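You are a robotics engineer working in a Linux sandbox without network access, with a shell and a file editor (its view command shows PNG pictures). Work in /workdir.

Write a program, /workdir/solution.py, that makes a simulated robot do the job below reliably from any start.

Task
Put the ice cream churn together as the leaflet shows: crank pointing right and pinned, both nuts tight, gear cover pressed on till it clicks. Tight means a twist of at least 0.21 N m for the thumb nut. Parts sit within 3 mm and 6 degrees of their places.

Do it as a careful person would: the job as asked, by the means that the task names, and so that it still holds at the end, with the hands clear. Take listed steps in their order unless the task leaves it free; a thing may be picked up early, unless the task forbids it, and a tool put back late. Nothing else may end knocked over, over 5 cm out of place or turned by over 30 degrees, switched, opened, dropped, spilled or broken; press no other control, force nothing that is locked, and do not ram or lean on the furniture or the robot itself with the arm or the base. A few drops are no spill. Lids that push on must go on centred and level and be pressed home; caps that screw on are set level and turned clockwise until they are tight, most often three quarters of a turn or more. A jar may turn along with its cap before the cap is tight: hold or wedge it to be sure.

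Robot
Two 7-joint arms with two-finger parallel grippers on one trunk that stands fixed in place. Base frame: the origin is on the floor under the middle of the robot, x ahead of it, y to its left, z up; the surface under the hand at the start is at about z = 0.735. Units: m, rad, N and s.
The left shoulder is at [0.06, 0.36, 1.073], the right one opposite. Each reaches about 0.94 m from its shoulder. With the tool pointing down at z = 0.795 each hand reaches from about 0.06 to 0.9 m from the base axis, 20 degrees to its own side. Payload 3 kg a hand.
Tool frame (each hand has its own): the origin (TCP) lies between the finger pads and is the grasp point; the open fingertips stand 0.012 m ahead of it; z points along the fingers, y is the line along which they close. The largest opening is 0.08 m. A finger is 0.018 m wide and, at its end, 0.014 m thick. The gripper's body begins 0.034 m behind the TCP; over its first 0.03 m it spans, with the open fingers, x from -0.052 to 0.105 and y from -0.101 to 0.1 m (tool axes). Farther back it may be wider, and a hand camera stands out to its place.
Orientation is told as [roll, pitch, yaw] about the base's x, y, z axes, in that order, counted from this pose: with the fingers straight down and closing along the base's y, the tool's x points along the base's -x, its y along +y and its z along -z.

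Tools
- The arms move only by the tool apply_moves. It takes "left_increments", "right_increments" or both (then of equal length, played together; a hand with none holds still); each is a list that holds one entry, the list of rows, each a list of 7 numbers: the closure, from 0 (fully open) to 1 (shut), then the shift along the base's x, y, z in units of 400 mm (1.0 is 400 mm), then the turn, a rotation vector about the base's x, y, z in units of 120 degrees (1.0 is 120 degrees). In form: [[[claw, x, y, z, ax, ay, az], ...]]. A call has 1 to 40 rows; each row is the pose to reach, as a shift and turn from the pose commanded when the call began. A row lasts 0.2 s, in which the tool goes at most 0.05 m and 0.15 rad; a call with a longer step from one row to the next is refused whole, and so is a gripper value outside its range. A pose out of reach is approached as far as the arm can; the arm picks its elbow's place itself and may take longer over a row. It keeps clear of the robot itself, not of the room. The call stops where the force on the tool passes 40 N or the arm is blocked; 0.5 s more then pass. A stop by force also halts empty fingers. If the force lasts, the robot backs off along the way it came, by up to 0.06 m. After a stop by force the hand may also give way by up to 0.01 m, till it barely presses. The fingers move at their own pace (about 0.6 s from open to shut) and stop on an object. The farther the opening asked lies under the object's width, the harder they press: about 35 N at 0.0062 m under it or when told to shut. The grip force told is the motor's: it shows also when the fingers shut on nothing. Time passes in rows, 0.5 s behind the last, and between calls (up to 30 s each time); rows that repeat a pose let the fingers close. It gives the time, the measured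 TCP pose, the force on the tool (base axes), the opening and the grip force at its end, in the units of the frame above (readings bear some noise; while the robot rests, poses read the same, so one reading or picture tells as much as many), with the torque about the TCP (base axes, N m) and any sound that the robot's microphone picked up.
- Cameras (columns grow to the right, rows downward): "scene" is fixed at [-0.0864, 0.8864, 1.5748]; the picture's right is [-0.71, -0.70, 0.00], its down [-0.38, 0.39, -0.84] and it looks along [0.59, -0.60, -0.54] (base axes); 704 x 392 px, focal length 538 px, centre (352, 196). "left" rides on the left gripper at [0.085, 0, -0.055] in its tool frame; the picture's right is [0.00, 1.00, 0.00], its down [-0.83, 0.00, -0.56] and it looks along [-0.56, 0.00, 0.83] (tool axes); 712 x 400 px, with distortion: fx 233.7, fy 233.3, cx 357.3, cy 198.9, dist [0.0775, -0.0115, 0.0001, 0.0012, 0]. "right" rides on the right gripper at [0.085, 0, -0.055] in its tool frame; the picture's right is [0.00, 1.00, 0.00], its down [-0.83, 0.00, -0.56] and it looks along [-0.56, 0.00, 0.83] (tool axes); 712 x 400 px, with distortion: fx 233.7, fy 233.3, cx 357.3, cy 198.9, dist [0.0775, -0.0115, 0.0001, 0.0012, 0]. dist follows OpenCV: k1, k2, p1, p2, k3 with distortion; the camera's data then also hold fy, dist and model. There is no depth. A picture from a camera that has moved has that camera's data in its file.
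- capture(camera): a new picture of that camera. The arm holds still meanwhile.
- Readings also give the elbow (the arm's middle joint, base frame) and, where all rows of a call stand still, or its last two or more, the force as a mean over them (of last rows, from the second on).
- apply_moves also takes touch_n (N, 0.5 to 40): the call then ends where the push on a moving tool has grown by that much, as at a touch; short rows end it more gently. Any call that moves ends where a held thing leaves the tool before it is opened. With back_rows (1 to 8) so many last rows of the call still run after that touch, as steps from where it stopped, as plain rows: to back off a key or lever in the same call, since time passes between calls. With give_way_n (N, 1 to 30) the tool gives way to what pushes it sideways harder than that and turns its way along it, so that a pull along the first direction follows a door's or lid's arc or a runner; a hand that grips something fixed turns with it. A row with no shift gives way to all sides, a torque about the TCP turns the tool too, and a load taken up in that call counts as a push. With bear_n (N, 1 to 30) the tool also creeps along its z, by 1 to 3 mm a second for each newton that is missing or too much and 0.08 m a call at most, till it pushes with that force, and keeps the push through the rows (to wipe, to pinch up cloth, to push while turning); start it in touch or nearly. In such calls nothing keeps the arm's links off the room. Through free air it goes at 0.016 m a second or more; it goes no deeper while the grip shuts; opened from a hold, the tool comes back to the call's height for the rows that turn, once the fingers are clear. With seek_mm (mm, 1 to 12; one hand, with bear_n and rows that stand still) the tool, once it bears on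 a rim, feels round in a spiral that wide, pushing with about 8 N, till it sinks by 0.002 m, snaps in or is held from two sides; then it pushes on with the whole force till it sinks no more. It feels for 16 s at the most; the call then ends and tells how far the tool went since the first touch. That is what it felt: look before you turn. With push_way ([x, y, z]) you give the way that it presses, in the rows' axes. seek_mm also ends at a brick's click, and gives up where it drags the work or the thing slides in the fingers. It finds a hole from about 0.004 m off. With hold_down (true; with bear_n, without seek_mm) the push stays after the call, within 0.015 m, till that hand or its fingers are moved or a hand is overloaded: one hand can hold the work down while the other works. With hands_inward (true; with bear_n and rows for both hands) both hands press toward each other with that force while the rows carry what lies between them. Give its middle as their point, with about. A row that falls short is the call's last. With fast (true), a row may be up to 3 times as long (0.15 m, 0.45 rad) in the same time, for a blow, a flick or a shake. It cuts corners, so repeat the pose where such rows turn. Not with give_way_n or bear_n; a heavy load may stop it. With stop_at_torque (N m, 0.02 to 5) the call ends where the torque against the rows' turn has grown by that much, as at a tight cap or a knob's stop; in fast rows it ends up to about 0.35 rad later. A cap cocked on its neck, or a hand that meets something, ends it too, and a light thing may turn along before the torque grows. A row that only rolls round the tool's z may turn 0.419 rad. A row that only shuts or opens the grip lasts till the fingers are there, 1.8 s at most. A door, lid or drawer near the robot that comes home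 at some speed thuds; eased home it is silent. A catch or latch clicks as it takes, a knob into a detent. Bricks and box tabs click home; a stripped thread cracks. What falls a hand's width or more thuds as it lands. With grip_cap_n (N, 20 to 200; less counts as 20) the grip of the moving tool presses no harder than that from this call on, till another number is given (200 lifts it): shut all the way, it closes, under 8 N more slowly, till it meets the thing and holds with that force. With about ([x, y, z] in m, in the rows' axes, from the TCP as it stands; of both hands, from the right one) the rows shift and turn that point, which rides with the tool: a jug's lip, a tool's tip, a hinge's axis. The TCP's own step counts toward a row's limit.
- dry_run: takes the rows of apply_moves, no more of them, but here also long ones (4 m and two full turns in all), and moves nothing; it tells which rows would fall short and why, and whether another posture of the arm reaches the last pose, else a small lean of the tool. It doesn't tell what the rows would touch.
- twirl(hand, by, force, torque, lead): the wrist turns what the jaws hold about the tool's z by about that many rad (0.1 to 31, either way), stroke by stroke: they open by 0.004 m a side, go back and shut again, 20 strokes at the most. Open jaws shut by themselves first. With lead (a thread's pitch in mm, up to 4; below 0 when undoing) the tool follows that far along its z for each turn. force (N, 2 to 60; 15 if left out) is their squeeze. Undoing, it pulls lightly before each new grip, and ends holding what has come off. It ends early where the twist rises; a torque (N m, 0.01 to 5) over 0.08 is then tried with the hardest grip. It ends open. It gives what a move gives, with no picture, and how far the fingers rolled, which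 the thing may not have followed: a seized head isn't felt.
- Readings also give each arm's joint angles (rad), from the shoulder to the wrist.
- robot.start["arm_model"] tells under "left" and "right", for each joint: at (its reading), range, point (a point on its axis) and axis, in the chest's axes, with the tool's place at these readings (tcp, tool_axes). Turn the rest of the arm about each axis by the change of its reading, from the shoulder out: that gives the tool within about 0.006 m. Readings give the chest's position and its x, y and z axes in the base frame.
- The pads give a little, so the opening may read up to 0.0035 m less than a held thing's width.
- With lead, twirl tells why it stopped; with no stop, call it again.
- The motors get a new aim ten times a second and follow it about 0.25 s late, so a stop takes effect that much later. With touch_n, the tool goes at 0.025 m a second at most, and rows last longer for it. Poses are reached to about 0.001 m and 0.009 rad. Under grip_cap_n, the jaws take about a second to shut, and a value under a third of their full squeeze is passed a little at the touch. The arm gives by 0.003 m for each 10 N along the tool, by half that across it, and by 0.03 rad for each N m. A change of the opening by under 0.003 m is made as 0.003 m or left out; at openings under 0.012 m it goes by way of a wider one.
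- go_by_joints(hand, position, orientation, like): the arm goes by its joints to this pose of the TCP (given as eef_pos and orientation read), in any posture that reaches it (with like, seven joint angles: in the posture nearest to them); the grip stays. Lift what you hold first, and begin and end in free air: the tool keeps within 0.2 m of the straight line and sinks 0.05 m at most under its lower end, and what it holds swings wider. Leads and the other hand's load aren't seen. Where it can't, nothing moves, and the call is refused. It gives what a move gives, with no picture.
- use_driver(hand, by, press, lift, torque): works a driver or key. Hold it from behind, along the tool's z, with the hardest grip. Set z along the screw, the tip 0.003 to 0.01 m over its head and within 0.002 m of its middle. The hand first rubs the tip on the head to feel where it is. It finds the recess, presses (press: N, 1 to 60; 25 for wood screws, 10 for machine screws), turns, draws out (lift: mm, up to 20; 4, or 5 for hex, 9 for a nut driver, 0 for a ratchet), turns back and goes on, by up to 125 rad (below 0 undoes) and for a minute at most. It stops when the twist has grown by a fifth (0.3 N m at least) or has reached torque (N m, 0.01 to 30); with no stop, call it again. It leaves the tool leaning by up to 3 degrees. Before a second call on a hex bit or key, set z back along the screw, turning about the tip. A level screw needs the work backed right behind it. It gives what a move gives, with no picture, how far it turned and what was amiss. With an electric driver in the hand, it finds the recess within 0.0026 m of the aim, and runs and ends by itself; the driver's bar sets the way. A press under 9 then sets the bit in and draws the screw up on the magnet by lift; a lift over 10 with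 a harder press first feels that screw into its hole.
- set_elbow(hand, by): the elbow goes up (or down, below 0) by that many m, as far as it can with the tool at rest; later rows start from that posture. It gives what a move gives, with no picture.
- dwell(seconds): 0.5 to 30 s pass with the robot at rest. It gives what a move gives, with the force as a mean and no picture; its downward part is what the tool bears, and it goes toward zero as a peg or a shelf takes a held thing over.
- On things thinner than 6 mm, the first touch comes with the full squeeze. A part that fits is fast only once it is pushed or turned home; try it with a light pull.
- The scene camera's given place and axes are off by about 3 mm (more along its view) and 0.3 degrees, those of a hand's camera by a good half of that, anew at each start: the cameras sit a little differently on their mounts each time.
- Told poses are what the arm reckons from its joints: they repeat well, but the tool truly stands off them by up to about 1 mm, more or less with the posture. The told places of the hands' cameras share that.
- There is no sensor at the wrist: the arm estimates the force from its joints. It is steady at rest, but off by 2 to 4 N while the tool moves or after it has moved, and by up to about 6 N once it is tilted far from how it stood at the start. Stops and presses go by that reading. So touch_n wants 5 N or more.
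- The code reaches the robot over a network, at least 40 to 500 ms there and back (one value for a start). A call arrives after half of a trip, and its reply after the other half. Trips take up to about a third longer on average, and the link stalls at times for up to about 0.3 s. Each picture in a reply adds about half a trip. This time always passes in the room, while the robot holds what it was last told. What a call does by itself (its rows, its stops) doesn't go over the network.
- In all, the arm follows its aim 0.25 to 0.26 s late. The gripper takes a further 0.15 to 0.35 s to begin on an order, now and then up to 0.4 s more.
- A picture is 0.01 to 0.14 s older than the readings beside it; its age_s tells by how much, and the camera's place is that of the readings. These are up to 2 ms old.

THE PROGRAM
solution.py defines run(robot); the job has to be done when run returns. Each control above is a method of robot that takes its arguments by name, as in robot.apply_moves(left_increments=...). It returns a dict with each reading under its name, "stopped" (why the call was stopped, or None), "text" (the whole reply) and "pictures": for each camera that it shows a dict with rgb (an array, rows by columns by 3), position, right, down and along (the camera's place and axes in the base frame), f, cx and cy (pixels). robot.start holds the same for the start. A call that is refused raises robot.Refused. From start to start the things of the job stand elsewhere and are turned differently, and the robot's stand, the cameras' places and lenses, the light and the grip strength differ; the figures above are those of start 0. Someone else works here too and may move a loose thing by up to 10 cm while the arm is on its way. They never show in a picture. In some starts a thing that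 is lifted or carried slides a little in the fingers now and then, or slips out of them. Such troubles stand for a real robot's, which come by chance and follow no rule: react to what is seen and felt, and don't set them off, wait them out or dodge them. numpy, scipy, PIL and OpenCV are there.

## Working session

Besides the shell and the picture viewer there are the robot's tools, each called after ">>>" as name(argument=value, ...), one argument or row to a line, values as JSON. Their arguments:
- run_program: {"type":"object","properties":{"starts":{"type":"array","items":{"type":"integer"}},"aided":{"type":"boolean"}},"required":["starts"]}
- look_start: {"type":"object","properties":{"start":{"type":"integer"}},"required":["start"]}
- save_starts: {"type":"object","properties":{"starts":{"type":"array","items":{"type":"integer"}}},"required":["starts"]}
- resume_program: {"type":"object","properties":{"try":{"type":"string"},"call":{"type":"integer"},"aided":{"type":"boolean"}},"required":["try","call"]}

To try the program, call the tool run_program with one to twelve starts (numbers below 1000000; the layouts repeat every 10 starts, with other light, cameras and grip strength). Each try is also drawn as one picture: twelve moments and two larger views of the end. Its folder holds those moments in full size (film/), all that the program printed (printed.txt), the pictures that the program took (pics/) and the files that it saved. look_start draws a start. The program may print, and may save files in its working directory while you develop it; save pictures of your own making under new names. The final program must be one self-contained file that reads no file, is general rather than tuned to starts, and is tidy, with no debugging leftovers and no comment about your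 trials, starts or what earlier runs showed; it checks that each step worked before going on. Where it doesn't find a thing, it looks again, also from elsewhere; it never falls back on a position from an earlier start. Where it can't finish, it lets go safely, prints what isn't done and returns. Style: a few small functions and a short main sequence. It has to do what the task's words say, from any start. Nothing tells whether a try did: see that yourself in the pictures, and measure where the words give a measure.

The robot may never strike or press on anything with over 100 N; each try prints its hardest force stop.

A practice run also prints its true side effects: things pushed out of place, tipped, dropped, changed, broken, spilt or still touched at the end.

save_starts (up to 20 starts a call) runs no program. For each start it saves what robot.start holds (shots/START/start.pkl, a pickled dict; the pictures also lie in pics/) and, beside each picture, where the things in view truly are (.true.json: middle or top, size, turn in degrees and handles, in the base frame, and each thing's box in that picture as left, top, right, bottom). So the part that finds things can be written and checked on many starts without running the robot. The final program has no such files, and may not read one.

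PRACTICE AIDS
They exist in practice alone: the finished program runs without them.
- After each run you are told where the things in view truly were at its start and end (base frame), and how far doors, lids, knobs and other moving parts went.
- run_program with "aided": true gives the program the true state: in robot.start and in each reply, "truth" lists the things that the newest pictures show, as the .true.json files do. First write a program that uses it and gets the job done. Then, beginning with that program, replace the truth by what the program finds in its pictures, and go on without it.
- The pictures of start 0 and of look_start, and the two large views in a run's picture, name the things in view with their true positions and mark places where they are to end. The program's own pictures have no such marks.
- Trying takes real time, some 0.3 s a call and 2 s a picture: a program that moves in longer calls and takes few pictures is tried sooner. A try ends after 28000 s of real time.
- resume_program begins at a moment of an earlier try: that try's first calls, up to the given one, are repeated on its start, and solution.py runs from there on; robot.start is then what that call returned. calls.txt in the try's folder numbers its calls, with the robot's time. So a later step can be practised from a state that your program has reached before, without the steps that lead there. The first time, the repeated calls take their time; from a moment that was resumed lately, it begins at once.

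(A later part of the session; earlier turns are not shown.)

>>> run_program(
  starts=[8],
  aided=true,
)

```text
start 8: the program ran to its end; ended at 9 s after 14 calls; force stops 0; side effects: none; picture: runs/003_start8/film.png
truly, at the start (base frame, m): churn tub middle [0.78, 0.097, 0.809], turned -82.0 degrees; cream can middle [0.845, 0.28, 0.784], turned -92.0 degrees; churn dasher middle [0.856, 0.41, 0.799], turned -104.0 degrees; can lid middle [0.745, 0.285, 0.746], turned -90.0 degrees; freezer pack middle [0.772, 0.439, 0.79], turned -93.0 degrees; freezer pack middle [0.644, 0.401, 0.79], turned -106.0 degrees; gear frame middle [0.861, -0.168, 0.745], turned -91.0 degrees; drive gear middle [0.74, -0.267, 0.748], turned -69.0 degrees; churn crank middle [0.686, -0.129, 0.747], turned -89.0 degrees; crank pin middle [0.625, -0.065, 0.753], turned -90.0 degrees; thumb nut middle [0.666, 0.297, 0.744], turned -86.0 degrees; thumb nut middle [0.621, 0.13, 0.744], turned -105.0 degrees; gear cover middle [0.594, -0.194, 0.747], turned -62.0 degrees; leaflet middle [1.023, 0.231, 0.868], turned -87.0 degrees
truly, at the end (base frame, m): churn tub middle [0.78, 0.097, 0.809], turned -82.0 degrees; cream can middle [0.845, 0.28, 0.784], turned -92.0 degrees; churn dasher middle [0.856, 0.41, 0.799], turned -104.0 degrees; can lid middle [0.745, 0.285, 0.746], turned -90.0 degrees; freezer pack middle [0.772, 0.439, 0.79], turned -93.0 degrees; freezer pack middle [0.644, 0.401, 0.79], turned -106.0 degrees; gear frame middle [0.861, -0.168, 0.745], turned -91.0 degrees; drive gear middle [0.74, -0.267, 0.748], turned -69.0 degrees; churn crank middle [0.686, -0.129, 0.747], turned -89.0 degrees; crank pin middle [0.625, -0.065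, 0.753], turned -90.0 degrees; thumb nut middle [0.666, 0.297, 0.744], turned -86.0 degrees; thumb nut middle [0.621, 0.13, 0.744], turned -105.0 degrees; gear cover middle [0.594, -0.194, 0.747], turned -62.0 degrees; leaflet middle [1.023, 0.231, 0.868], turned -87.0 degrees; potted parsley middle [1.15, 0.67, 0.841], turned 0.0 degrees
0.08, 0.19, -0.31]
left_gripper_width: 0.08
left_grasp_force: 0.0
left_joint angles: [0.161, 1.136, 0.017, 0.428, -0.061, 1.321, 0.171]
left_elbow: [0.377, 0.3069, 1.131]
left hand out of reach, approached as far as the arm can: row 7 (row 7: the arm is stretched; short by 0.004 m and 0.0 rad)
right_eef_pos: [0.541, -0.2011, 1.0469]
right_orientation: [0.0, 0.0, 0.0]
right_ft_force: [1.4, 0.2, 0.1]
right_torque: [0.11, 0.4, 0.1]
right_gripper_width: 0.08
right_grasp_force: 0.1
right_joint angles: [0.22, -0.096, 0.098, 2.246, 0.01, 0.991, 0.311]
right_elbow: [0.1089, -0.3411, 1.395]
left joints allow a turn about the tool's z of: [3.84, -1.92]
chest position: [0.0, -0.0, 1.0731]
chest axes: [[1.0, 0.0, -0.0001], [0.0, 1.0, 0.0], [0.0001, 0.0, 1.0]]
{'stopped': <class 'NoneType'>, 'text': <class 'str'>, 't': <class 'float'>, 'left_eef_pos': <class 'list'>, 'left_orientation': <class 'list'>, 'left_ft_force': <class 'list'>, 'left_torque': <class 'list'>, 'left_gripper_width': <class 'float'>, 'left_grasp_force': <class 'float'>, 'left_joint angles': <class 'list'>, 'left_elbow': <class 'list'>, 'left hand out of reach, approached as far as the arm can': <class 'str'>, 'right_eef_pos': <class 'list'>, 'right_orientation': <class 'list'>, 'right_ft_force': <class 'list'>, 'right_torque': <class 'list'>, 'right_gripper_width': <class 'float'>, 'right_grasp_force': <class 'float'>, 'right_joint angles': <class 'list'>, 'right_elbow': <class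 'list'>, "left joints allow a turn about the tool's z of": <class 'list'>, 'chest position': <class 'list'>, 'chest axes': <class 'list'>, 'truth': <class 'list'>, 'pictures': <class 'dict'>} []
taken
{'stopped': <class 'NoneType'>, 'text': <class 'str'>, 'taken': <class 'str'>, 'truth': <class 'list'>, 'pictures': <class 'dict'>} ['left']
left go [0.9694 0.35   1.0108] err mm [ -73.  -109.7   24.9] deg [-0.27  6.42 -0.09] F [0.3, -0.6, -1.0] w 0.08 t 3.4
left go [0.9694 0.23   1.0108] err mm [-74.7  -9.7  24.8] deg [-0.27  6.19 -0.09] F [0.5, 0.2, 0.5] w 0.08 t 4.3
left go [0.9694 0.12   1.0108] err mm [-76.8  89.6  24.4] deg [-0.27  6.3  -0.09] F [-0.5, -0.7, 0.0] w 0.08 t 5.2
taken
left go [0.9463 0.12   0.9589] err mm [-76.7  88.6  23.9] deg [-0.22  6.   -0.05] F [0.2, 0.4, 0.4] w 0.08 t 6.2
left go [0.9463 0.23   0.9589] err mm [-77.4  89.   23.6] deg [ 0.01  6.29 -0.11] F [-0.7, 0.9, 0.7] w 0.08 t 7.8
left go [0.9463 0.35   0.9589] err mm [-76.8  88.6  23.8] deg [-0.1   6.29 -0.25] F [0.2, -0.7, 0.5] w 0.08 t 9.1
taken
```

```bash
cd /workdir/runs/003_start8; ls -R .; cat printed.txt | head -120; cat calls.txt
```

```text
.:
calls.txt
film
film.png
pics
printed.txt
solution.py

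./film:
00_0s.png
01_0s.png
02_0s.png
03_5s.png
04_5s.png
05_5s.png
06_5s.png
07_5s.png
08_5s.png
09_9s.png
10_9s.png
11_9s.png

./pics:
000_left.json
000_left.png
000_right.json
000_right.png
000_scene.json
000_scene.png
002_left.json
002_left.png
004_left.json
004_left.png
006_left.json
006_left.png
009_left.json
009_left.png
011_left.json
011_left.png
013_left.json
013_left.png
015_left.json
015_left.png
['stopped', 'text', 't', 'left_eef_pos', 'left_orientation', 'left_ft_force', 'left_torque', 'left_gripper_width', 'left_grasp_force', 'left_joint angles', 'left_elbow', 'right_eef_pos', 'right_orientation', 'right_ft_force', 'right_torque', 'right_gripper_width', 'right_grasp_force', 'right_joint angles', 'right_elbow', 'chest position', 'chest axes', 'truth', 'pictures', 'arm_model']
['Refused', '__class__', '__copy__', '__deepcopy__', '__delattr__', '__dict__', '__dir__', '__doc__', '__eq__', '__firstlineno__', '__format__', '__ge__', '__getattr__', '__getattribute__', '__getstate__', '__gt__', '__hash__', '__init__', '__init_subclass__', '__le__', '__lt__', '__module__', '__ne__', '__new__', '__reduce__', '__reduce_ex__', '__repr__', '__setattr__', '__sizeof__', '__static_attributes__', '__str__', '__subclasshook__', '__weakref__', '_answer', '_n', 'start']
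left go [0.8963 0.23   1.0389] err mm [-3.9 -0.1 -0.5] deg [ 0.    0.1  -0.11] F [0.4, -0.3, -0.4] w 0.08 t 2.5
t: 2.5
left_eef_pos: [0.8924, 0.2299, 1.0384]
left_orientation: [0.0, -0.26, -0.002]
left_ft_force: [0.4, -0.3, -0.4]
left_torque: [-0.08, 0.19, -0.31]
left_gripper_width: 0.08
left_grasp_force: 0.0
left_joint angles: [0.161, 1.136, 0.017, 0.428, -0.061, 1.321, 0.171]
left_elbow: [0.377, 0.3069, 1.131]
left hand out of reach, approached as far as the arm can: row 7 (row 7: the arm is stretched; short by 0.004 m and 0.0 rad)
right_eef_pos: [0.541, -0.2011, 1.0469]
right_orientation: [0.0, 0.0, 0.0]
right_ft_force: [1.4, 0.2, 0.1]
right_torque: [0.11, 0.4, 0.1]
right_gripper_width: 0.08
right_grasp_force: 0.1
right_joint angles: [0.22, -0.096, 0.098, 2.246, 0.01, 0.991, 0.311]
right_elbow: [0.1089, -0.3411, 1.395]
left joints allow a turn about the tool's z of: [3.84, -1.92]
chest position: [0.0, -0.0, 1.0731]
chest axes: [[1.0, 0.0, -0.0001], [0.0, 1.0, 0.0], [0.0001, 0.0, 1.0]]
{'stopped': <class 'NoneType'>, 'text': <class 'str'>, 't': <class 'float'>, 'left_eef_pos': <class 'list'>, 'left_orientation': <class 'list'>, 'left_ft_force': <class 'list'>, 'left_torque': <class 'list'>, 'left_gripper_width': <class 'float'>, 'left_grasp_force': <class 'float'>, 'left_joint angles': <class 'list'>, 'left_elbow': <class 'list'>, 'left hand out of reach, approached as far as the arm can': <class 'str'>, 'right_eef_pos': <class 'list'>, 'right_orientation': <class 'list'>, 'right_ft_force': <class 'list'>, 'right_torque': <class 'list'>, 'right_gripper_width': <class 'float'>, 'right_grasp_force': <class 'float'>, 'right_joint angles': <class 'list'>, 'right_elbow': <class 'list'>, "left joints allow a turn about the tool's z of": <class 'list'>, 'chest position': <class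 'list'>, 'chest axes': <class 'list'>, 'truth': <class 'list'>, 'pictures': <class 'dict'>} []
taken
{'stopped': <class 'NoneType'>, 'text': <class 'str'>, 'taken': <class 'str'>, 'truth': <class 'list'>, 'pictures': <class 'dict'>} ['left']
left go [0.9694 0.35   1.0108] err mm [ -73.  -109.7   24.9] deg [-0.27  6.42 -0.09] F [0.3, -0.6, -1.0] w 0.08 t 3.4
left go [0.9694 0.23   1.0108] err mm [-74.7  -9.7  24.8] deg [-0.27  6.19 -0.09] F [0.5, 0.2, 0.5] w 0.08 t 4.3
left go [0.9694 0.12   1.0108] err mm [-76.8  89.6  24.4] deg [-0.27  6.3  -0.09] F [-0.5, -0.7, 0.0] w 0.08 t 5.2
taken
left go [0.9463 0.12   0.9589] err mm [-76.7  88.6  23.9] deg [-0.22  6.   -0.05] F [0.2, 0.4, 0.4] w 0.08 t 6.2
left go [0.9463 0.23   0.9589] err mm [-77.4  89.   23.6] deg [ 0.01  6.29 -0.11] F [-0.7, 0.9, 0.7] w 0.08 t 7.8
left go [0.9463 0.35   0.9589] err mm [-76.8  88.6  23.8] deg [-0.1   6.29 -0.25] F [0.2, -0.7, 0.5] w 0.08 t 9.1
taken
1 2.5 s apply_moves
2 2.5 s capture
3 3.4 s apply_moves
4 3.4 s capture
5 4.3 s apply_moves
6 4.3 s capture
7 5.2 s apply_moves
8 5.2 s capture
9 6.2 s apply_moves
10 6.3 s capture
11 7.8 s apply_moves
12 7.9 s capture
13 9.1 s apply_moves
14 9.1 s capture
```

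```bash
cd /workdir/runs/003_start8/pics; cat > /workdir/dev/mont.py <<'EOF'
import sys
from PIL import Image
def mont(files, out, cols=2, scale=1.0, crop=None, rot=0):
    ims=[]
    for f in files:
        im=Image.open(f).convert('RGB') if isinstance(f,str) else Image.fromarray(f)
        if crop: im=im.crop(crop)
        if rot: im=im.rotate(rot,expand=True)
        if scale!=1: im=im.resize((int(im.width*scale),int(im.height*scale)),Image.LANCZOS)
        ims.append(im)
    w=max(i.width for i in ims);h=max(i.height for i in ims)
    cols=min(cols,len(ims))
    W=Image.new('RGB',(w*cols,h*((len(ims)+cols-1)//cols)))
    for k,i in enumerate(ims): W.paste(i,((k%cols)*w,(k//cols)*h))
    W.save(out)
if __name__=='__main__':
    import argparse
    a=argparse.ArgumentParser();a.add_argument('f',nargs='+');a.add_argument('-o',default='/tmp/m.png');a.add_argument('-c',type=int,default=2);a.add_argument('-s',type=float,default=1);a.add_argument('-k');a.add_argument('-r',type=int,default=0)
    a=a.parse_args()
    mont(a.f,a.o,a.c,a.s,tuple(map(int,a.k.split(','))) if a.k else None,a.r)
EOF
python3 /workdir/dev/mont.py 002_left.png 009_left.png 011_left.png 013_left.png -r 180; cd /workdir;  python3 -c "
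import pickle,numpy as np
for s in range(10):
    d=pickle.load(open(f'shots/{s}/start.pkl','rb'))
    print(s,d['chest position'],d['arm_model']['left']['point'][0],d['arm_model']['right']['point'][0],d['left_eef_pos'],d['right_eef_pos'], d['pictures']['left']['f'],d['pictures']['right']['f'],d['pictures']['left']['rgb'].shape, d['pictures']['left']['dist'])
"
```

```text
0 [0.0001, 0.0002, 1.073] [0.06, 0.36, 0.0] [0.06, -0.36, 0.0] [0.4949, 0.2426, 1.1221] [0.5974, -0.2061, 1.0726] 233.7 233.7 (400, 712, 3) [ 0.0775 -0.0115  0.0001  0.0012  0.    ]
1 [0.0, 0.0, 1.0729] [0.06, 0.36, 0.0] [0.06, -0.36, 0.0] [0.5172, 0.2158, 1.0903] [0.6238, -0.2635, 1.1129] 233.7 233.7 (400, 712, 3) [ 0.0775 -0.0115  0.0001  0.0012  0.    ]
2 [0.0001, 0.0001, 1.0731] [0.06, 0.36, 0.0] [0.06, -0.36, 0.0] [0.5444, 0.2939, 1.0407] [0.501, -0.1827, 1.0136] 233.7 233.7 (400, 712, 3) [ 0.0775 -0.0115  0.0001  0.0012  0.    ]
3 [-0.0001, -0.0001, 1.073] [0.06, 0.36, 0.0] [0.06, -0.36, 0.0] [0.458, 0.2518, 1.0596] [0.5168, -0.1695, 1.0641] 233.7 233.7 (400, 712, 3) [ 0.0775 -0.0115  0.0001  0.0012  0.    ]
4 [-0.0001, -0.0001, 1.073] [0.06, 0.36, 0.0] [0.06, -0.36, 0.0] [0.4724, 0.2518, 1.0661] [0.6223, -0.1963, 1.1101] 233.7 233.7 (400, 712, 3) [ 0.0775 -0.0115  0.0001  0.0012  0.    ]
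5 [0.0, -0.0, 1.0731] [0.06, 0.36, 0.0] [0.06, -0.36, 0.0] [0.6087, 0.2666, 1.0809] [0.4704, -0.2609, 1.0684] 233.7 233.7 (400, 712, 3) [ 0.0775 -0.0115  0.0001  0.0012  0.    ]
6 [0.0001, 0.0, 1.0729] [0.06, 0.36, 0.0] [0.06, -0.36, 0.0] [0.507, 0.2781, 1.0298] [0.605, -0.2676, 1.0346] 233.7 233.7 (400, 712, 3) [ 0.0775 -0.0115  0.0001  0.0012  0.    ]
7 [-0.0001, -0.0, 1.0729] [0.06, 0.36, 0.0] [0.06, -0.36, 0.0] [0.6221, 0.2234, 1.0159] [0.5657, -0.283, 1.1082] 233.7 233.7 (400, 712, 3) [ 0.0775 -0.0115  0.0001  0.0012  0.    ]
8 [-0.0001, -0.0, 1.0731] [0.06, 0.36, 0.0] [0.06, -0.36, 0.0] [0.6228, 0.2658, 1.0151] [0.5409, -0.2011, 1.047] 233.7 233.7 (400, 712, 3) [ 0.0775 -0.0115  0.0001  0.0012  0.    ]
9 [0.0002, 0.0001, 1.0729] [0.06, 0.36, 0.0] [0.06, -0.36, 0.0] [0.4857, 0.2276, 1.0146] [0.5657, -0.1776, 1.0997] 233.7 233.7 (400, 712, 3) [ 0.0775 -0.0115  0.0001  0.0012  0.    ]
```

View /tmp/m.png

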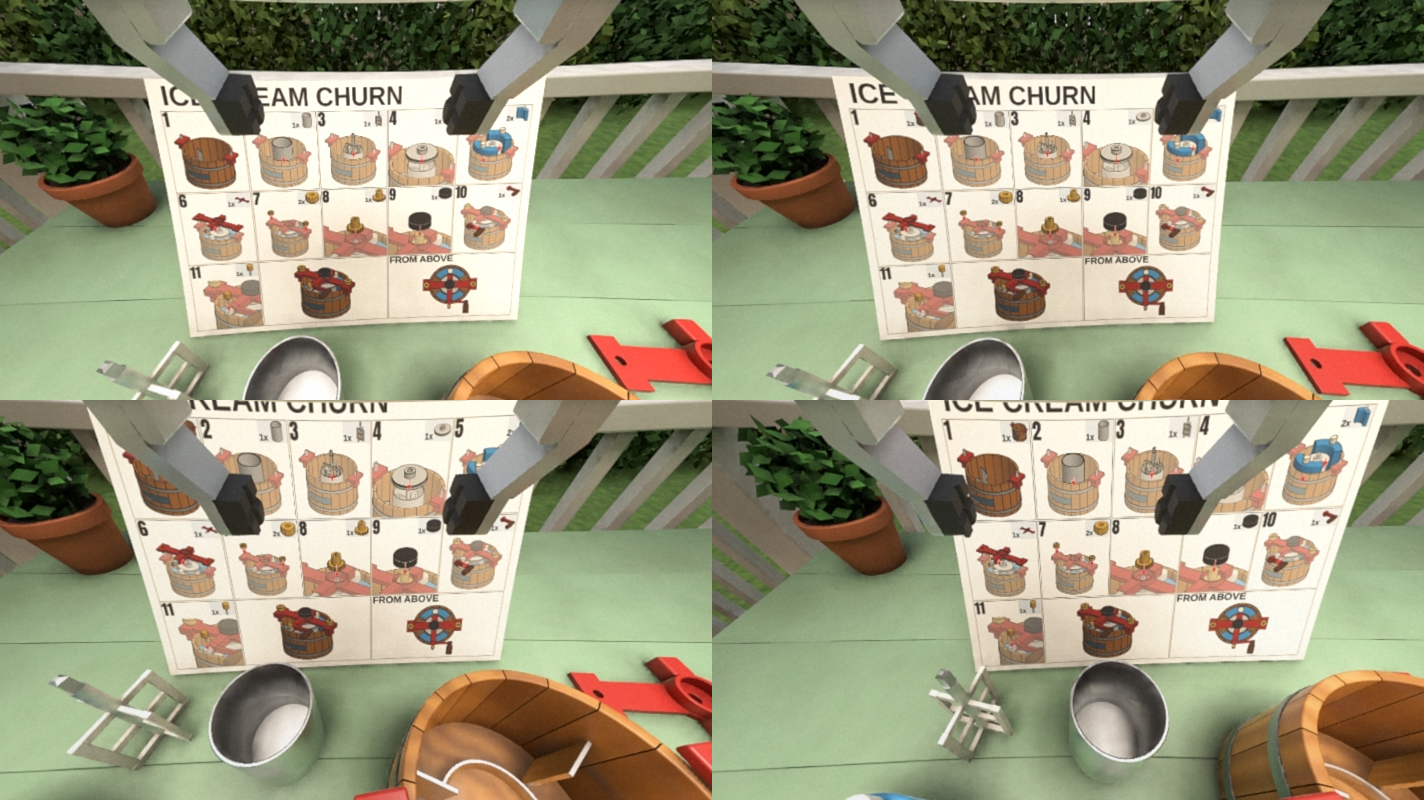

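```bash
cd /workdir && cat > dev/base0.py <<'EOF'
import numpy as np, time, pickle
from scipy.spatial.transform import Rotation as Rot
R0 = np.diag([-1.0, 1.0, -1.0])
CAM = np.array([0.085, 0, -0.055])
CAMZ = np.array([-0.5625, 0, 0.8268])
def rpy(r=0, p=0, y=0):
    return Rot.from_euler('xyz', np.radians([r, p, y])).as_matrix() @ R0
def ori(yaw=0, lean=0, az=0):
    """fingers down, turned by yaw, then leaning by lean toward azimuth az"""
    a = np.radians(az)
    return Rot.from_rotvec(np.radians(lean) * np.array([np.sin(a), -np.cos(a), 0])).as_matrix() @ rpy(0, 0, yaw)
def stretch(side, p, R):
    S = np.array([0.06, 0.36 if side == 'left' else -0.36, 1.073])
    d = S - (np.asarray(p) - 0.207 * R[:, 2])
    a = d @ R[:, 2]
    return np.hypot(a, np.linalg.norm(d - a * R[:, 2]) - 0.088)
class Arm:
    def __init__(s, robot, side):
        s.robot, s.side = robot, side
        s.last = robot.start
        s.sync()
        s.claw = 1 - s.last[side + '_gripper_width'] / 0.08
        s.claw = float(np.clip(s.claw, 0, 1))
    def meas(s):
        return np.array(s.last[s.side + '_eef_pos']), Rot.from_euler('xyz', s.last[s.side + '_orientation']).as_matrix() @ R0
    def sync(s):
        s.p, s.R = s.meas()
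    def rows(s, p, R, step, turn, hold):
        d = p - s.p
        w = Rot.from_matrix(R @ s.R.T).as_rotvec()
        n = int(max(1, np.ceil(np.linalg.norm(d) / step), np.ceil(np.linalg.norm(w) / turn)))
        fr = [(i + 1) / n for i in range(n)] + [1] * hold
        return [[s.claw, *(d * f / 0.4), *(w * f / np.radians(120))] for f in fr]
    def go(s, p=None, R=None, claw=None, step=0.04, turn=0.14, hold=0, **kw):
        p = s.p if p is None else np.array(p, float)
        R = s.R if R is None else R
        if claw is not None: s.claw = claw
        rows = s.rows(p, R, step, turn, hold)
        rows = [[float(v) for v in r] for r in rows]
        s.last = s.robot.apply_moves(**{s.side + '_increments': [rows]}, **kw)
        if s.last['stopped']:
            print('STOPPED', s.last['stopped'])
        for k in s.last:
            if 'reach' in k or 'sound' in k or 'heard' in k: print('  ', k, s.last[k])
        s.sync()
        m = s.meas()
        print(s.side, 'go', np.round(p, 4), 'st %.3f' % stretch(s.side, p, R), 'err mm', np.round((m[0] - p) * 1000, 1), 'deg', np.round(np.degrees(Rot.from_matrix(m[1] @ R.T).as_rotvec()), 2), 'F', s.last[s.side + '_ft_force'], 'w', s.last[s.side + '_gripper_width'], 'q', s.last[s.side + '_joint angles'], 't', s.last['t'])
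        return s.last
    def cam_to(s, c, R):
        return s.go(np.array(c) - R @ CAM, R)
    def view(s, target, dist, R, zmin=0.0):
        p = np.array(target) - R @ (CAM + dist * CAMZ)
        p[2] = max(p[2], zmin)
        s.go(p, R)
        return s.shot()
    def shot(s):
        return s.robot.capture(camera=s.side)
EOF
cat dev/base0.py > solution.py; cat >> solution.py <<'EOF'
def run(robot):
    L = Arm(robot, 'left'); Rr = Arm(robot, 'right')
    L.go([0.7, 0.3, 1.08], ori(-90, 0))
    print(L.last['text'])
    L.go([0.7, 0.3, 1.08], ori(-90, 0))
    L.go([0.7, 0.3, 1.08], ori(0, 0))
    L.go([0.7, 0.3, 1.08], ori(90, 0))
    print(L.last['text'])
    sgn = 1 if L.last["left joints allow a turn about the tool's z of"][0] < 2.5 else -1
    L.go([0.7, 0.3, 1.08], ori(0, 0))
    L.go([0.7, 0.3, 1.08], ori(-90, 0))
    L.go([0.7, 0.3, 1.08], ori(-180, 0))
    L.go([0.85, 0.3, 1.05], ori(-180, 70))
    for y in (0.36, 0.27, 0.18, 0.10):
        L.go([0.965, y, 0.96], ori(-180, 70)); L.shot()
    for y in (0.10, 0.18, 0.27, 0.36):
        L.go([0.955, y, 0.92], ori(-180, 60)); L.shot()
EOF
```

```text
(no output)
```

>>> run_program(
  starts=[8],
)

```text
start 8: the program ran to its end; ended at 33 s after 24 calls; force stops 0; side effects: none; picture: runs/004_start8/film.png
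truly, at the start (base frame, m): churn tub middle [0.78, 0.097, 0.809], turned -82.0 degrees; cream can middle [0.845, 0.28, 0.784], turned -92.0 degrees; churn dasher middle [0.856, 0.41, 0.799], turned -104.0 degrees; can lid middle [0.745, 0.285, 0.746], turned -90.0 degrees; freezer pack middle [0.772, 0.439, 0.79], turned -93.0 degrees; freezer pack middle [0.644, 0.401, 0.79], turned -106.0 degrees; gear frame middle [0.861, -0.168, 0.745], turned -91.0 degrees; drive gear middle [0.74, -0.267, 0.748], turned -69.0 degrees; churn crank middle [0.686, -0.129, 0.747], turned -89.0 degrees; crank pin middle [0.625, -0.065, 0.753], turned -90.0 degrees; thumb nut middle [0.666, 0.297, 0.744], turned -86.0 degrees; thumb nut middle [0.621, 0.13, 0.744], turned -105.0 degrees; gear cover middle [0.594, -0.194, 0.747], turned -62.0 degrees; leaflet middle [1.023, 0.231, 0.868], turned -87.0 degrees
truly, at the end (base frame, m): churn tub middle [0.78, 0.097, 0.809], turned -82.0 degrees; cream can middle [0.845, 0.28, 0.784], turned -92.0 degrees; churn dasher middle [0.856, 0.41, 0.799], turned -104.0 degrees; can lid middle [0.745, 0.285, 0.746], turned -90.0 degrees; freezer pack middle [0.772, 0.439, 0.79], turned -93.0 degrees; freezer pack middle [0.644, 0.401, 0.79], turned -106.0 degrees; gear frame middle [0.861, -0.168, 0.745], turned -91.0 degrees; drive gear middle [0.74, -0.267, 0.748], turned -69.0 degrees; churn crank middle [0.686, -0.129, 0.747], turned -89.0 degrees; crank pin middle [0.625, -0.065, 0.753], turned -90.0 degrees; thumb nut middle [0.666, 0.297, 0.744], turned -86.0 degrees; thumb nut middle [0.621, 0.13, 0.744], turned -105.0 degrees; gear cover middle [0.594, -0.194, 0.747], turned -62.0 degrees; leaflet middle [1.023, 0.231, 0.868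], turned -87.0 degrees; potted parsley middle [1.15, 0.67, 0.841], turned 0.0 degrees
ight_gripper_width: 0.08
right_grasp_force: 0.1
right_joint angles: [0.22, -0.096, 0.098, 2.246, 0.01, 0.991, 0.311]
right_elbow: [0.1089, -0.3411, 1.395]
left joints allow a turn about the tool's z of: [5.411, -0.524]
chest position: [-0.0001, -0.0, 1.0731]
chest axes: [[1.0, 0.0, 0.0], [0.0, 1.0, 0.0], [0.0, 0.0, 1.0]]
left go [0.7  0.3  1.08] st 0.595 err mm [-0.2  1.   0.1] deg [ 0.23  0.11 -0.34] F [0.3, 0.5, -0.9] w 0.08 q [0.082, 0.283, 0.014, 1.669, -0.009, 1.192, 0.093] t 12.7
left go [0.7  0.3  1.08] st 0.595 err mm [ 0.  -0.3  0.5] deg [0.29 0.   0.1 ] F [-0.6, 0.2, 0.6] w 0.08 q [-0.056, 0.288, 0.173, 1.667, -0.058, 1.192, -1.438] t 15.7
left go [0.7  0.3  1.08] st 0.595 err mm [ 0.1 -0.4  0.3] deg [ 0.11  0.11 -0.09] F [-0.2, 0.3, 0.0] w 0.08 q [-0.204, 0.302, 0.34, 1.663, -0.108, 1.199, -2.981] t 18.7
left go [0.85 0.3  1.05] st 0.569 err mm [ 0.  -0.5 -1.2] deg [-0.24  0.27 -0.27] F [1.6, 1.8, -0.8] w 0.08 q [0.609, 0.782, -0.773, 1.763, -0.349, -0.527, -2.346] t 21.2
left go [0.965 0.36  0.96 ] st 0.692 err mm [ 0.  -0.7  1.3] deg [ 0.08 -0.02  0.12] F [1.2, 3.5, -1.4] w 0.08 q [0.084, 1.232, -0.38, 0.922, -0.586, -0.293, -2.253] t 23.4
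left go [0.965 0.27  0.96 ] st 0.695 err mm [-0.7  1.5 -1. ] deg [ 0.08 -0.07  0.12] F [1.2, 1.9, -2.0] w 0.08 q [0.311, 1.267, -0.604, 0.946, -0.41, -0.253, -2.171] t 25.4
left go [0.965 0.18  0.96 ] st 0.706 err mm [ 0.6 -0.2 -0.5] deg [ 0.06 -0.02  0.14] F [1.3, 2.7, -0.1] w 0.08 q [0.435, 1.344, -0.7, 0.817, -0.33, -0.105, -2.1] t 26.6
   left hand out of reach, approached as far as the arm can row 2 (row 2: the arm is stretched; short by 0.011 m and 0.0 rad)
left go [0.965 0.1   0.96 ] st 0.724 err mm [-2.2 10.8  0.6] deg [0.04 0.04 0.07] F [1.7, 2.3, -0.3] w 0.08 q [0.473, 1.496, -0.813, 0.546, -0.016, 0.086, -2.246] t 27.8
left go [0.955 0.1   0.92 ] st 0.720 err mm [-0.7  0.  -0.8] deg [-0.11  0.01  0.12] F [-0.8, 0.9, -0.7] w 0.08 q [0.424, 1.529, -0.599, 0.429, 0.021, 0.265, -2.456] t 29.0
left go [0.955 0.18  0.92 ] st 0.701 err mm [ 1.3 -0.2  1.3] deg [-0.2  -0.1  -0.03] F [0.8, 1.1, -0.6] w 0.08 q [0.408, 1.281, -0.452, 0.913, -0.045, -0.012, -2.59] t 30.4
left go [0.955 0.27  0.92 ] st 0.688 err mm [ 0.  -1.4  0.1] deg [-0.2  -0.1  -0.03] F [0.8, 1.6, 0.0] w 0.08 q [0.225, 1.183, -0.267, 1.059, -0.166, -0.127, -2.7] t 31.7
left go [0.955 0.36  0.92 ] st 0.683 err mm [-0.6  0.3 -0.5] deg [ 0.46  0.12 -0.33] F [1.1, 1.5, -0.8] w 0.08 q [-0.026, 1.154, -0.033, 1.087, -0.34, -0.154, -2.808] t 32.9
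```

```bash
cd /workdir/runs/004_start8/pics; ls *left.png; python3 /workdir/dev/mont.py 010_left.png 012_left.png 014_left.png 016_left.png 018_left.png 020_left.png 022_left.png 024_left.png
```

```text
000_left.png
013_left.png
016_left.png
018_left.png
020_left.png
022_left.png
025_left.png
027_left.png
029_left.pngTraceback (most recent call last):
  File "/workdir/dev/mont.py", line 20, in <module>
    mont(a.f,a.o,a.c,a.s,tuple(map(int,a.k.split(','))) if a.k else None,a.r)
    ~~~~^^^^^^^^^^^^^^^^^^^^^^^^^^^^^^^^^^^^^^^^^^^^^^^^^^^^^^^^^^^^^^^^^^^^^
  File "/workdir/dev/mont.py", line 6, in mont
    im=Image.open(f).convert('RGB') if isinstance(f,str) else Image.fromarray(f)
       ~~~~~~~~~~^^^
    fp = builtins.open(filename, "rb")
FileNotFoundError: [Errno 2] No such file or directory: '010_left.png'
```

View /tmp/m.png

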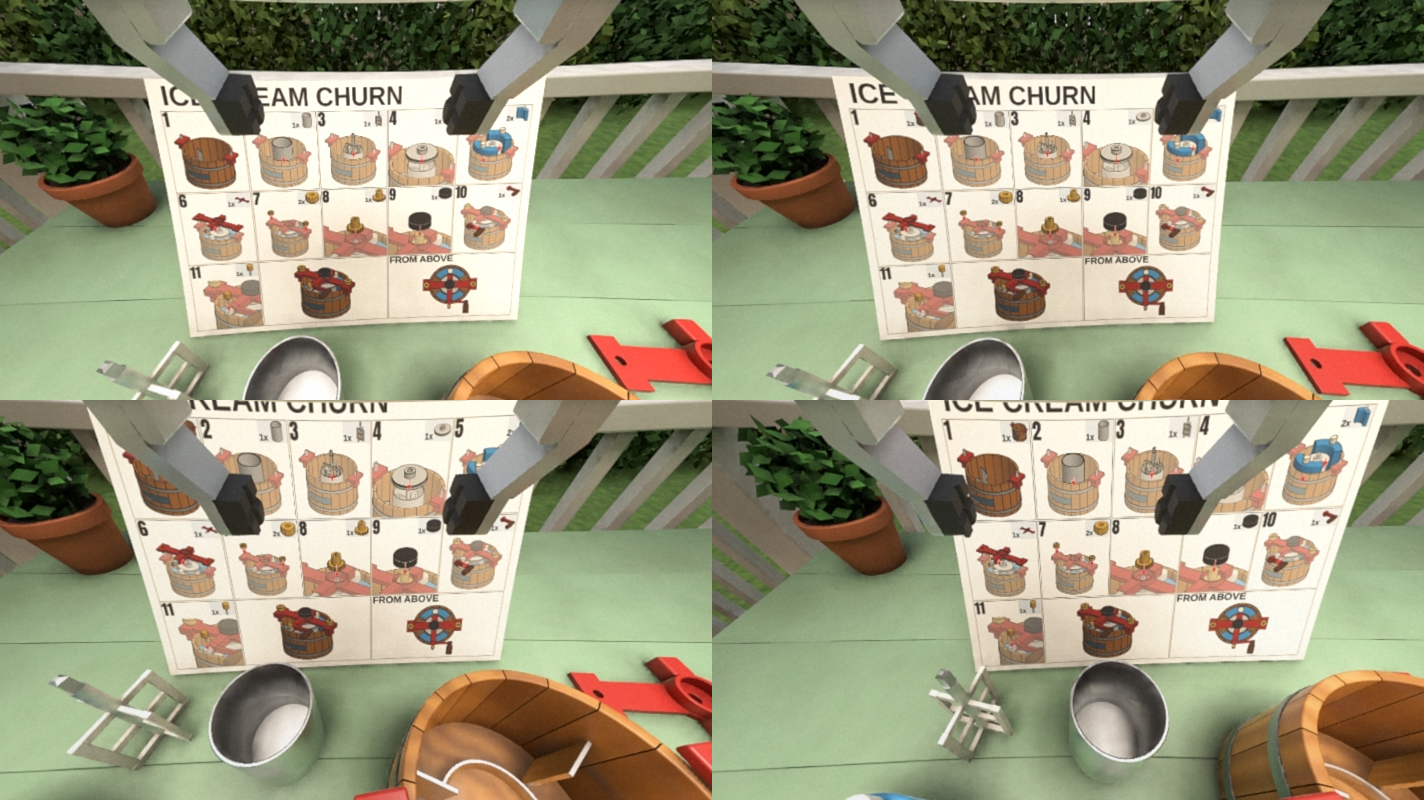

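```bash
cd /workdir/runs/004_start8/pics; python3 /workdir/dev/mont.py $(ls *left.png | tail -n +2)
```

```text
(no output)
```

View /tmp/m.png

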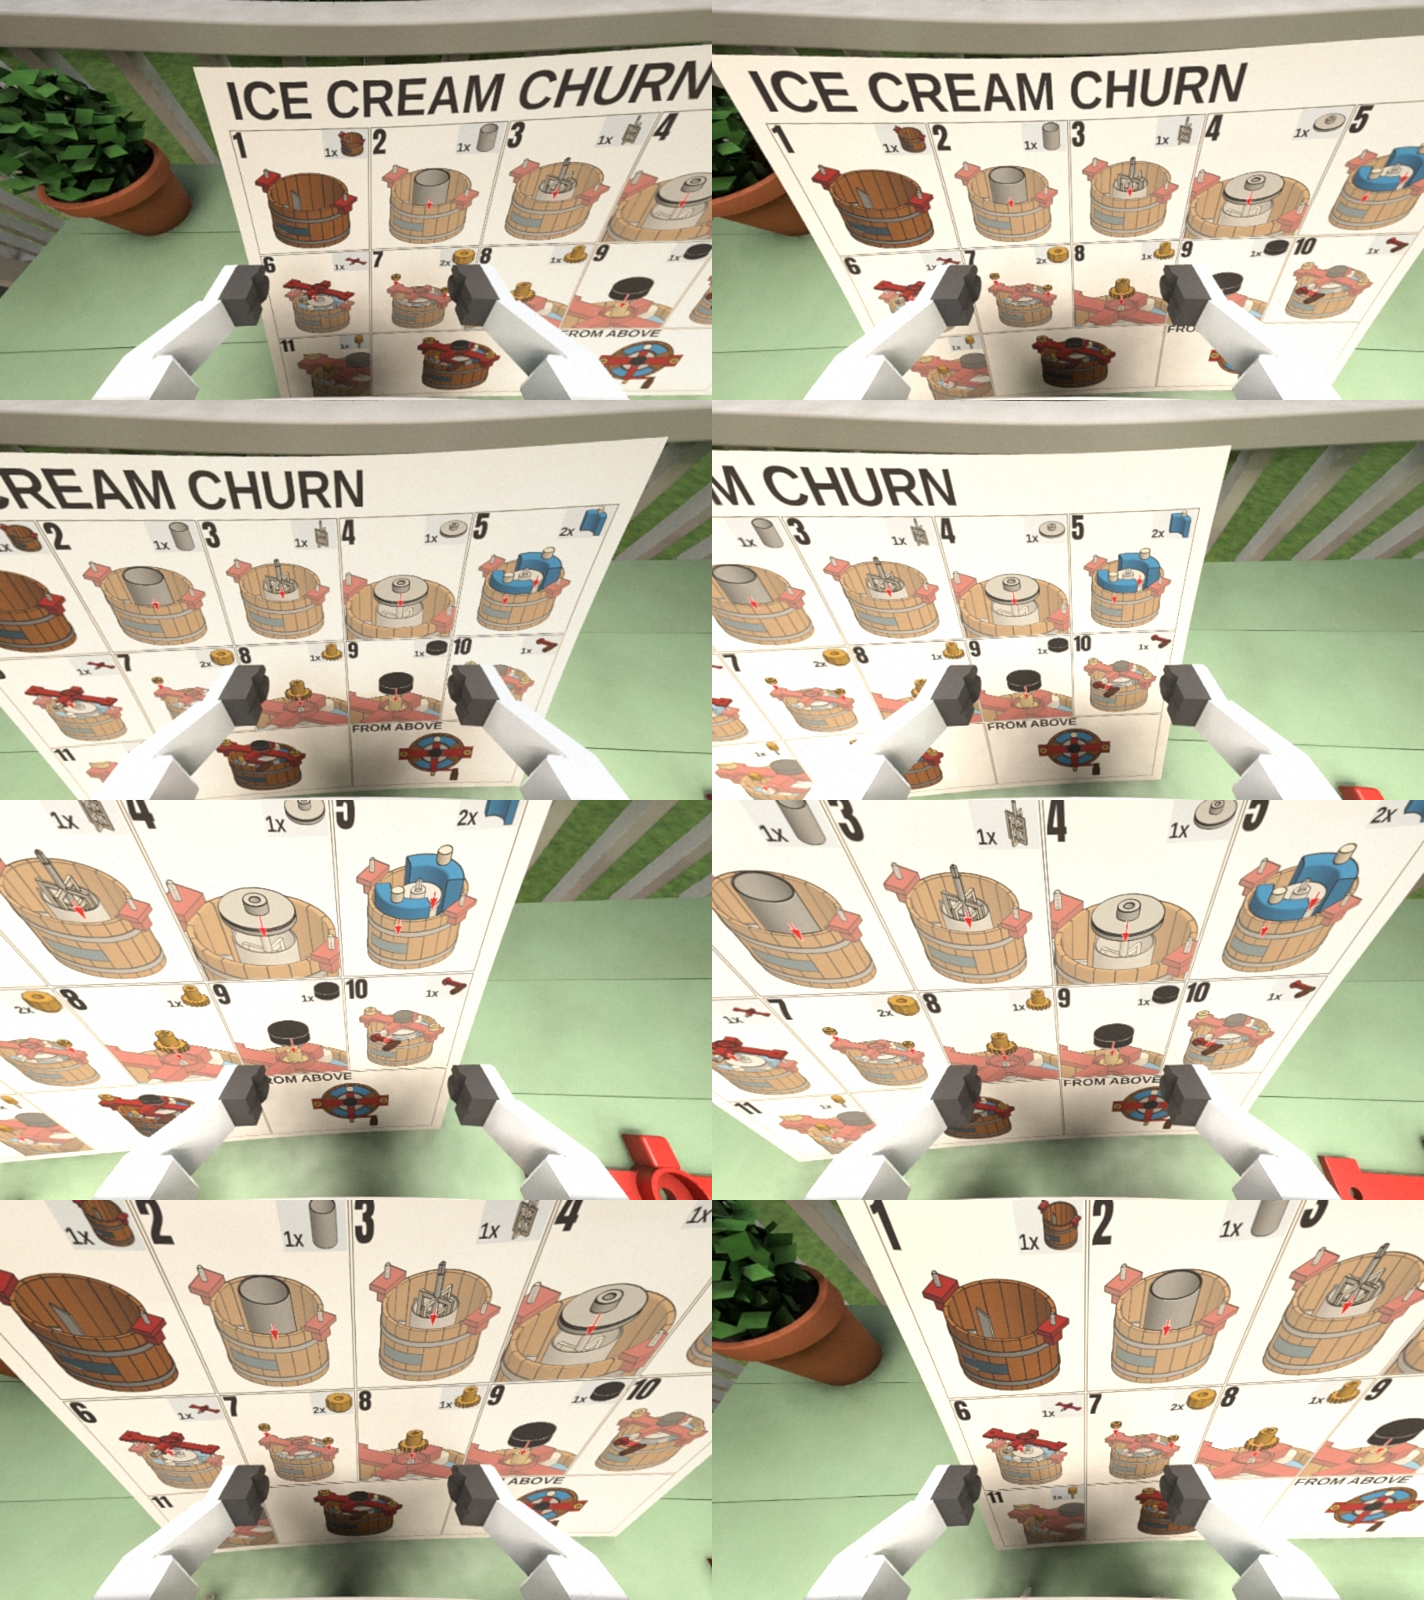

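```bash
cd /workdir/runs/; python3 - <<'EOF'
import sys; sys.path.insert(0,'/workdir/dev')
from PIL import Image
def c(f,box,s,rot=0):
    im=Image.open(f).convert('RGB')
    if rot: im=im.rotate(rot)
    im=im.crop(box); return im.resize((int(im.width*s),int(im.height*s)),Image.BICUBIC)
a=c('003_start8/pics/011_left.png',(160,110,510,270),4,180)
b=c('004_start8/pics/022_left.png',(90,160,480,340),3.6)
W=Image.new('RGB',(1404,640+648));W.paste(a,(0,0));W.paste(b,(0,640));W.save('/tmp/m.png')
EOF
```

```text
(no output)
```

View /tmp/m.png

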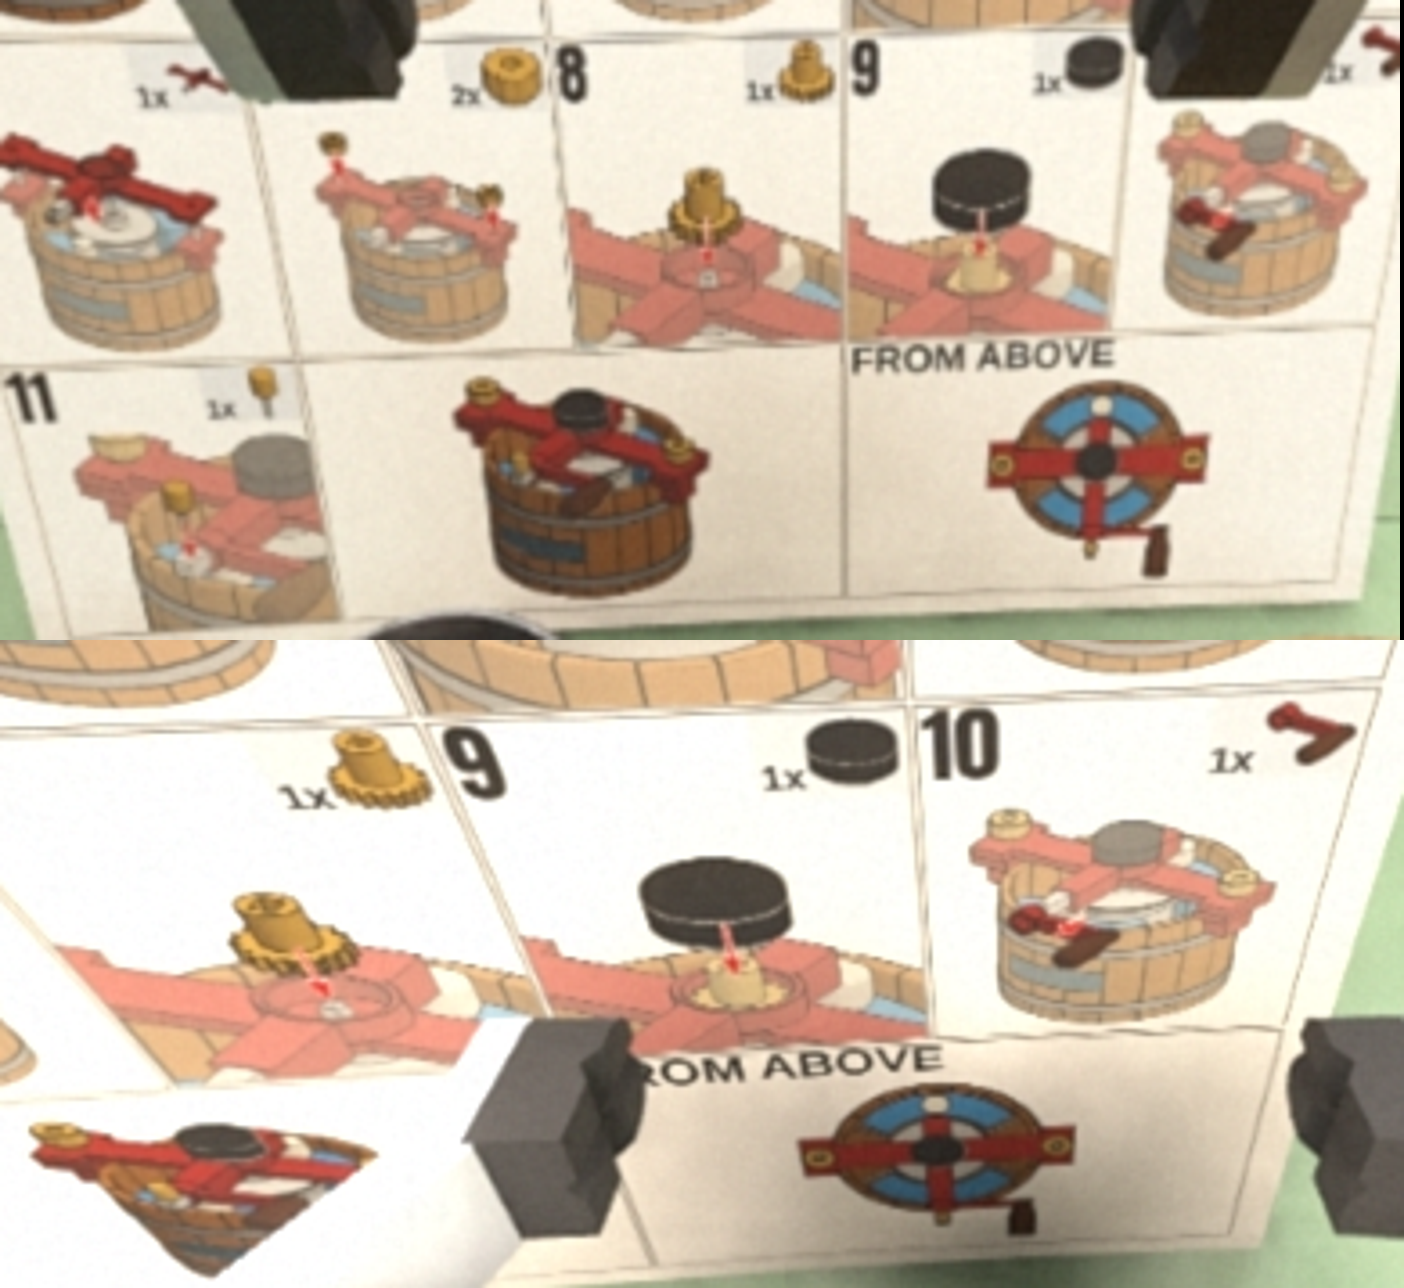

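```bash
cd /workdir && cat dev/base0.py > solution.py; cat >> solution.py <<'EOF'
def run(robot):
    L = Arm(robot, 'left'); Rr = Arm(robot, 'right')
    T = {}
    for t in robot.start['truth']: T.setdefault(t['name'], []).append(np.array(t['centre']))
    tub = T['churn tub'][0]
    def v(A, name, tgt, d, R, zmin):
        r = A.view(tgt, d, R, zmin)
        print('SHOT', name, robot._n)
    # right-hand parts
    for name in ['gear cover', 'drive gear', 'churn crank', 'crank pin']:
        c = T[name][0]
        Rr.go([Rr.p[0], Rr.p[1], 0.93], ori(0, 0))
        v(Rr, name, c, 0.125, ori(0, 0), 0.79)
        v(Rr, name, c, 0.12, ori(0, -30), 0.79)
    c = T['churn crank'][0]
    v(Rr, 'crank', c, 0.14, ori(0, 25), 0.79)
    Rr.go([Rr.p[0], Rr.p[1]-0.08, 0.93], ori(0, 0))
    c = T['gear frame'][0]
    v(Rr, 'frame', c + [-0.06, 0, 0], 0.13, ori(0, 15), 0.80)
    v(Rr, 'frame', c + [-0.06, 0, 0], 0.13, ori(0, 0), 0.80)
    v(Rr, 'frame', c, 0.17, ori(0, 10), 0.80)
    Rr.go([0.6, -0.35, 1.0], ori(0, 0))
    L.go([0.65, 0.25, 1.0], ori(0, 0))
    v(L, 'lid', T['can lid'][0] + [0, -0.02, 0], 0.16, ori(0, 0), 0.84)
    v(L, 'lid', T['can lid'][0] + [0, -0.02, 0], 0.16, ori(0, -25), 0.88)
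    n = min(T['thumb nut'], key=lambda c: c[1])
    L.go([0.6, 0.15, 0.95], ori(0, 0))
    v(L, 'nut', n, 0.125, ori(0, 0), 0.79)
    v(L, 'nut', n, 0.125, ori(0, -25), 0.79)
    L.go([0.6, 0.15, 0.95], ori(0, 0))
    L.go([0.70, tub[1], 0.93], ori(0, 0)); L.shot()
    L.go([0.76, tub[1], 0.93], ori(0, 0)); L.shot()
    L.go([0.82, tub[1], 0.93], ori(0, 10)); L.shot()
    L.go([0.82, 0.28, 0.92], ori(0, 0)); L.shot()
    L.go([0.82, 0.41, 0.92], ori(0, 0)); L.shot()
    L.go([0.72, 0.42, 0.92], ori(0, 0)); L.shot()
    L.go([0.66, 0.42, 0.90], ori(0, 0)); L.shot()
    L.go([0.66, 0.42, 1.0], ori(-90, 0))
    L.go([0.70, 0.42, 1.0], ori(-180, 30))
    v(L, 'pack', [0.77, 0.43, 0.845], 0.15, ori(-180, 34), 0.9)
    v(L, 'dasher', T['churn dasher'][0] + [0, 0, 0.064], 0.125, ori(-180, 34), 0.89)
    v(L, 'can', T['cream can'][0] + [0, 0, 0.05], 0.13, ori(-180, 34), 0.89)
    L.go([0.8, 0.2, 0.98])
    v(L, 'tub', tub + [0, 0, 0.05], 0.16, ori(-180, 34), 0.92)
EOF
```

```text
(no output)
```

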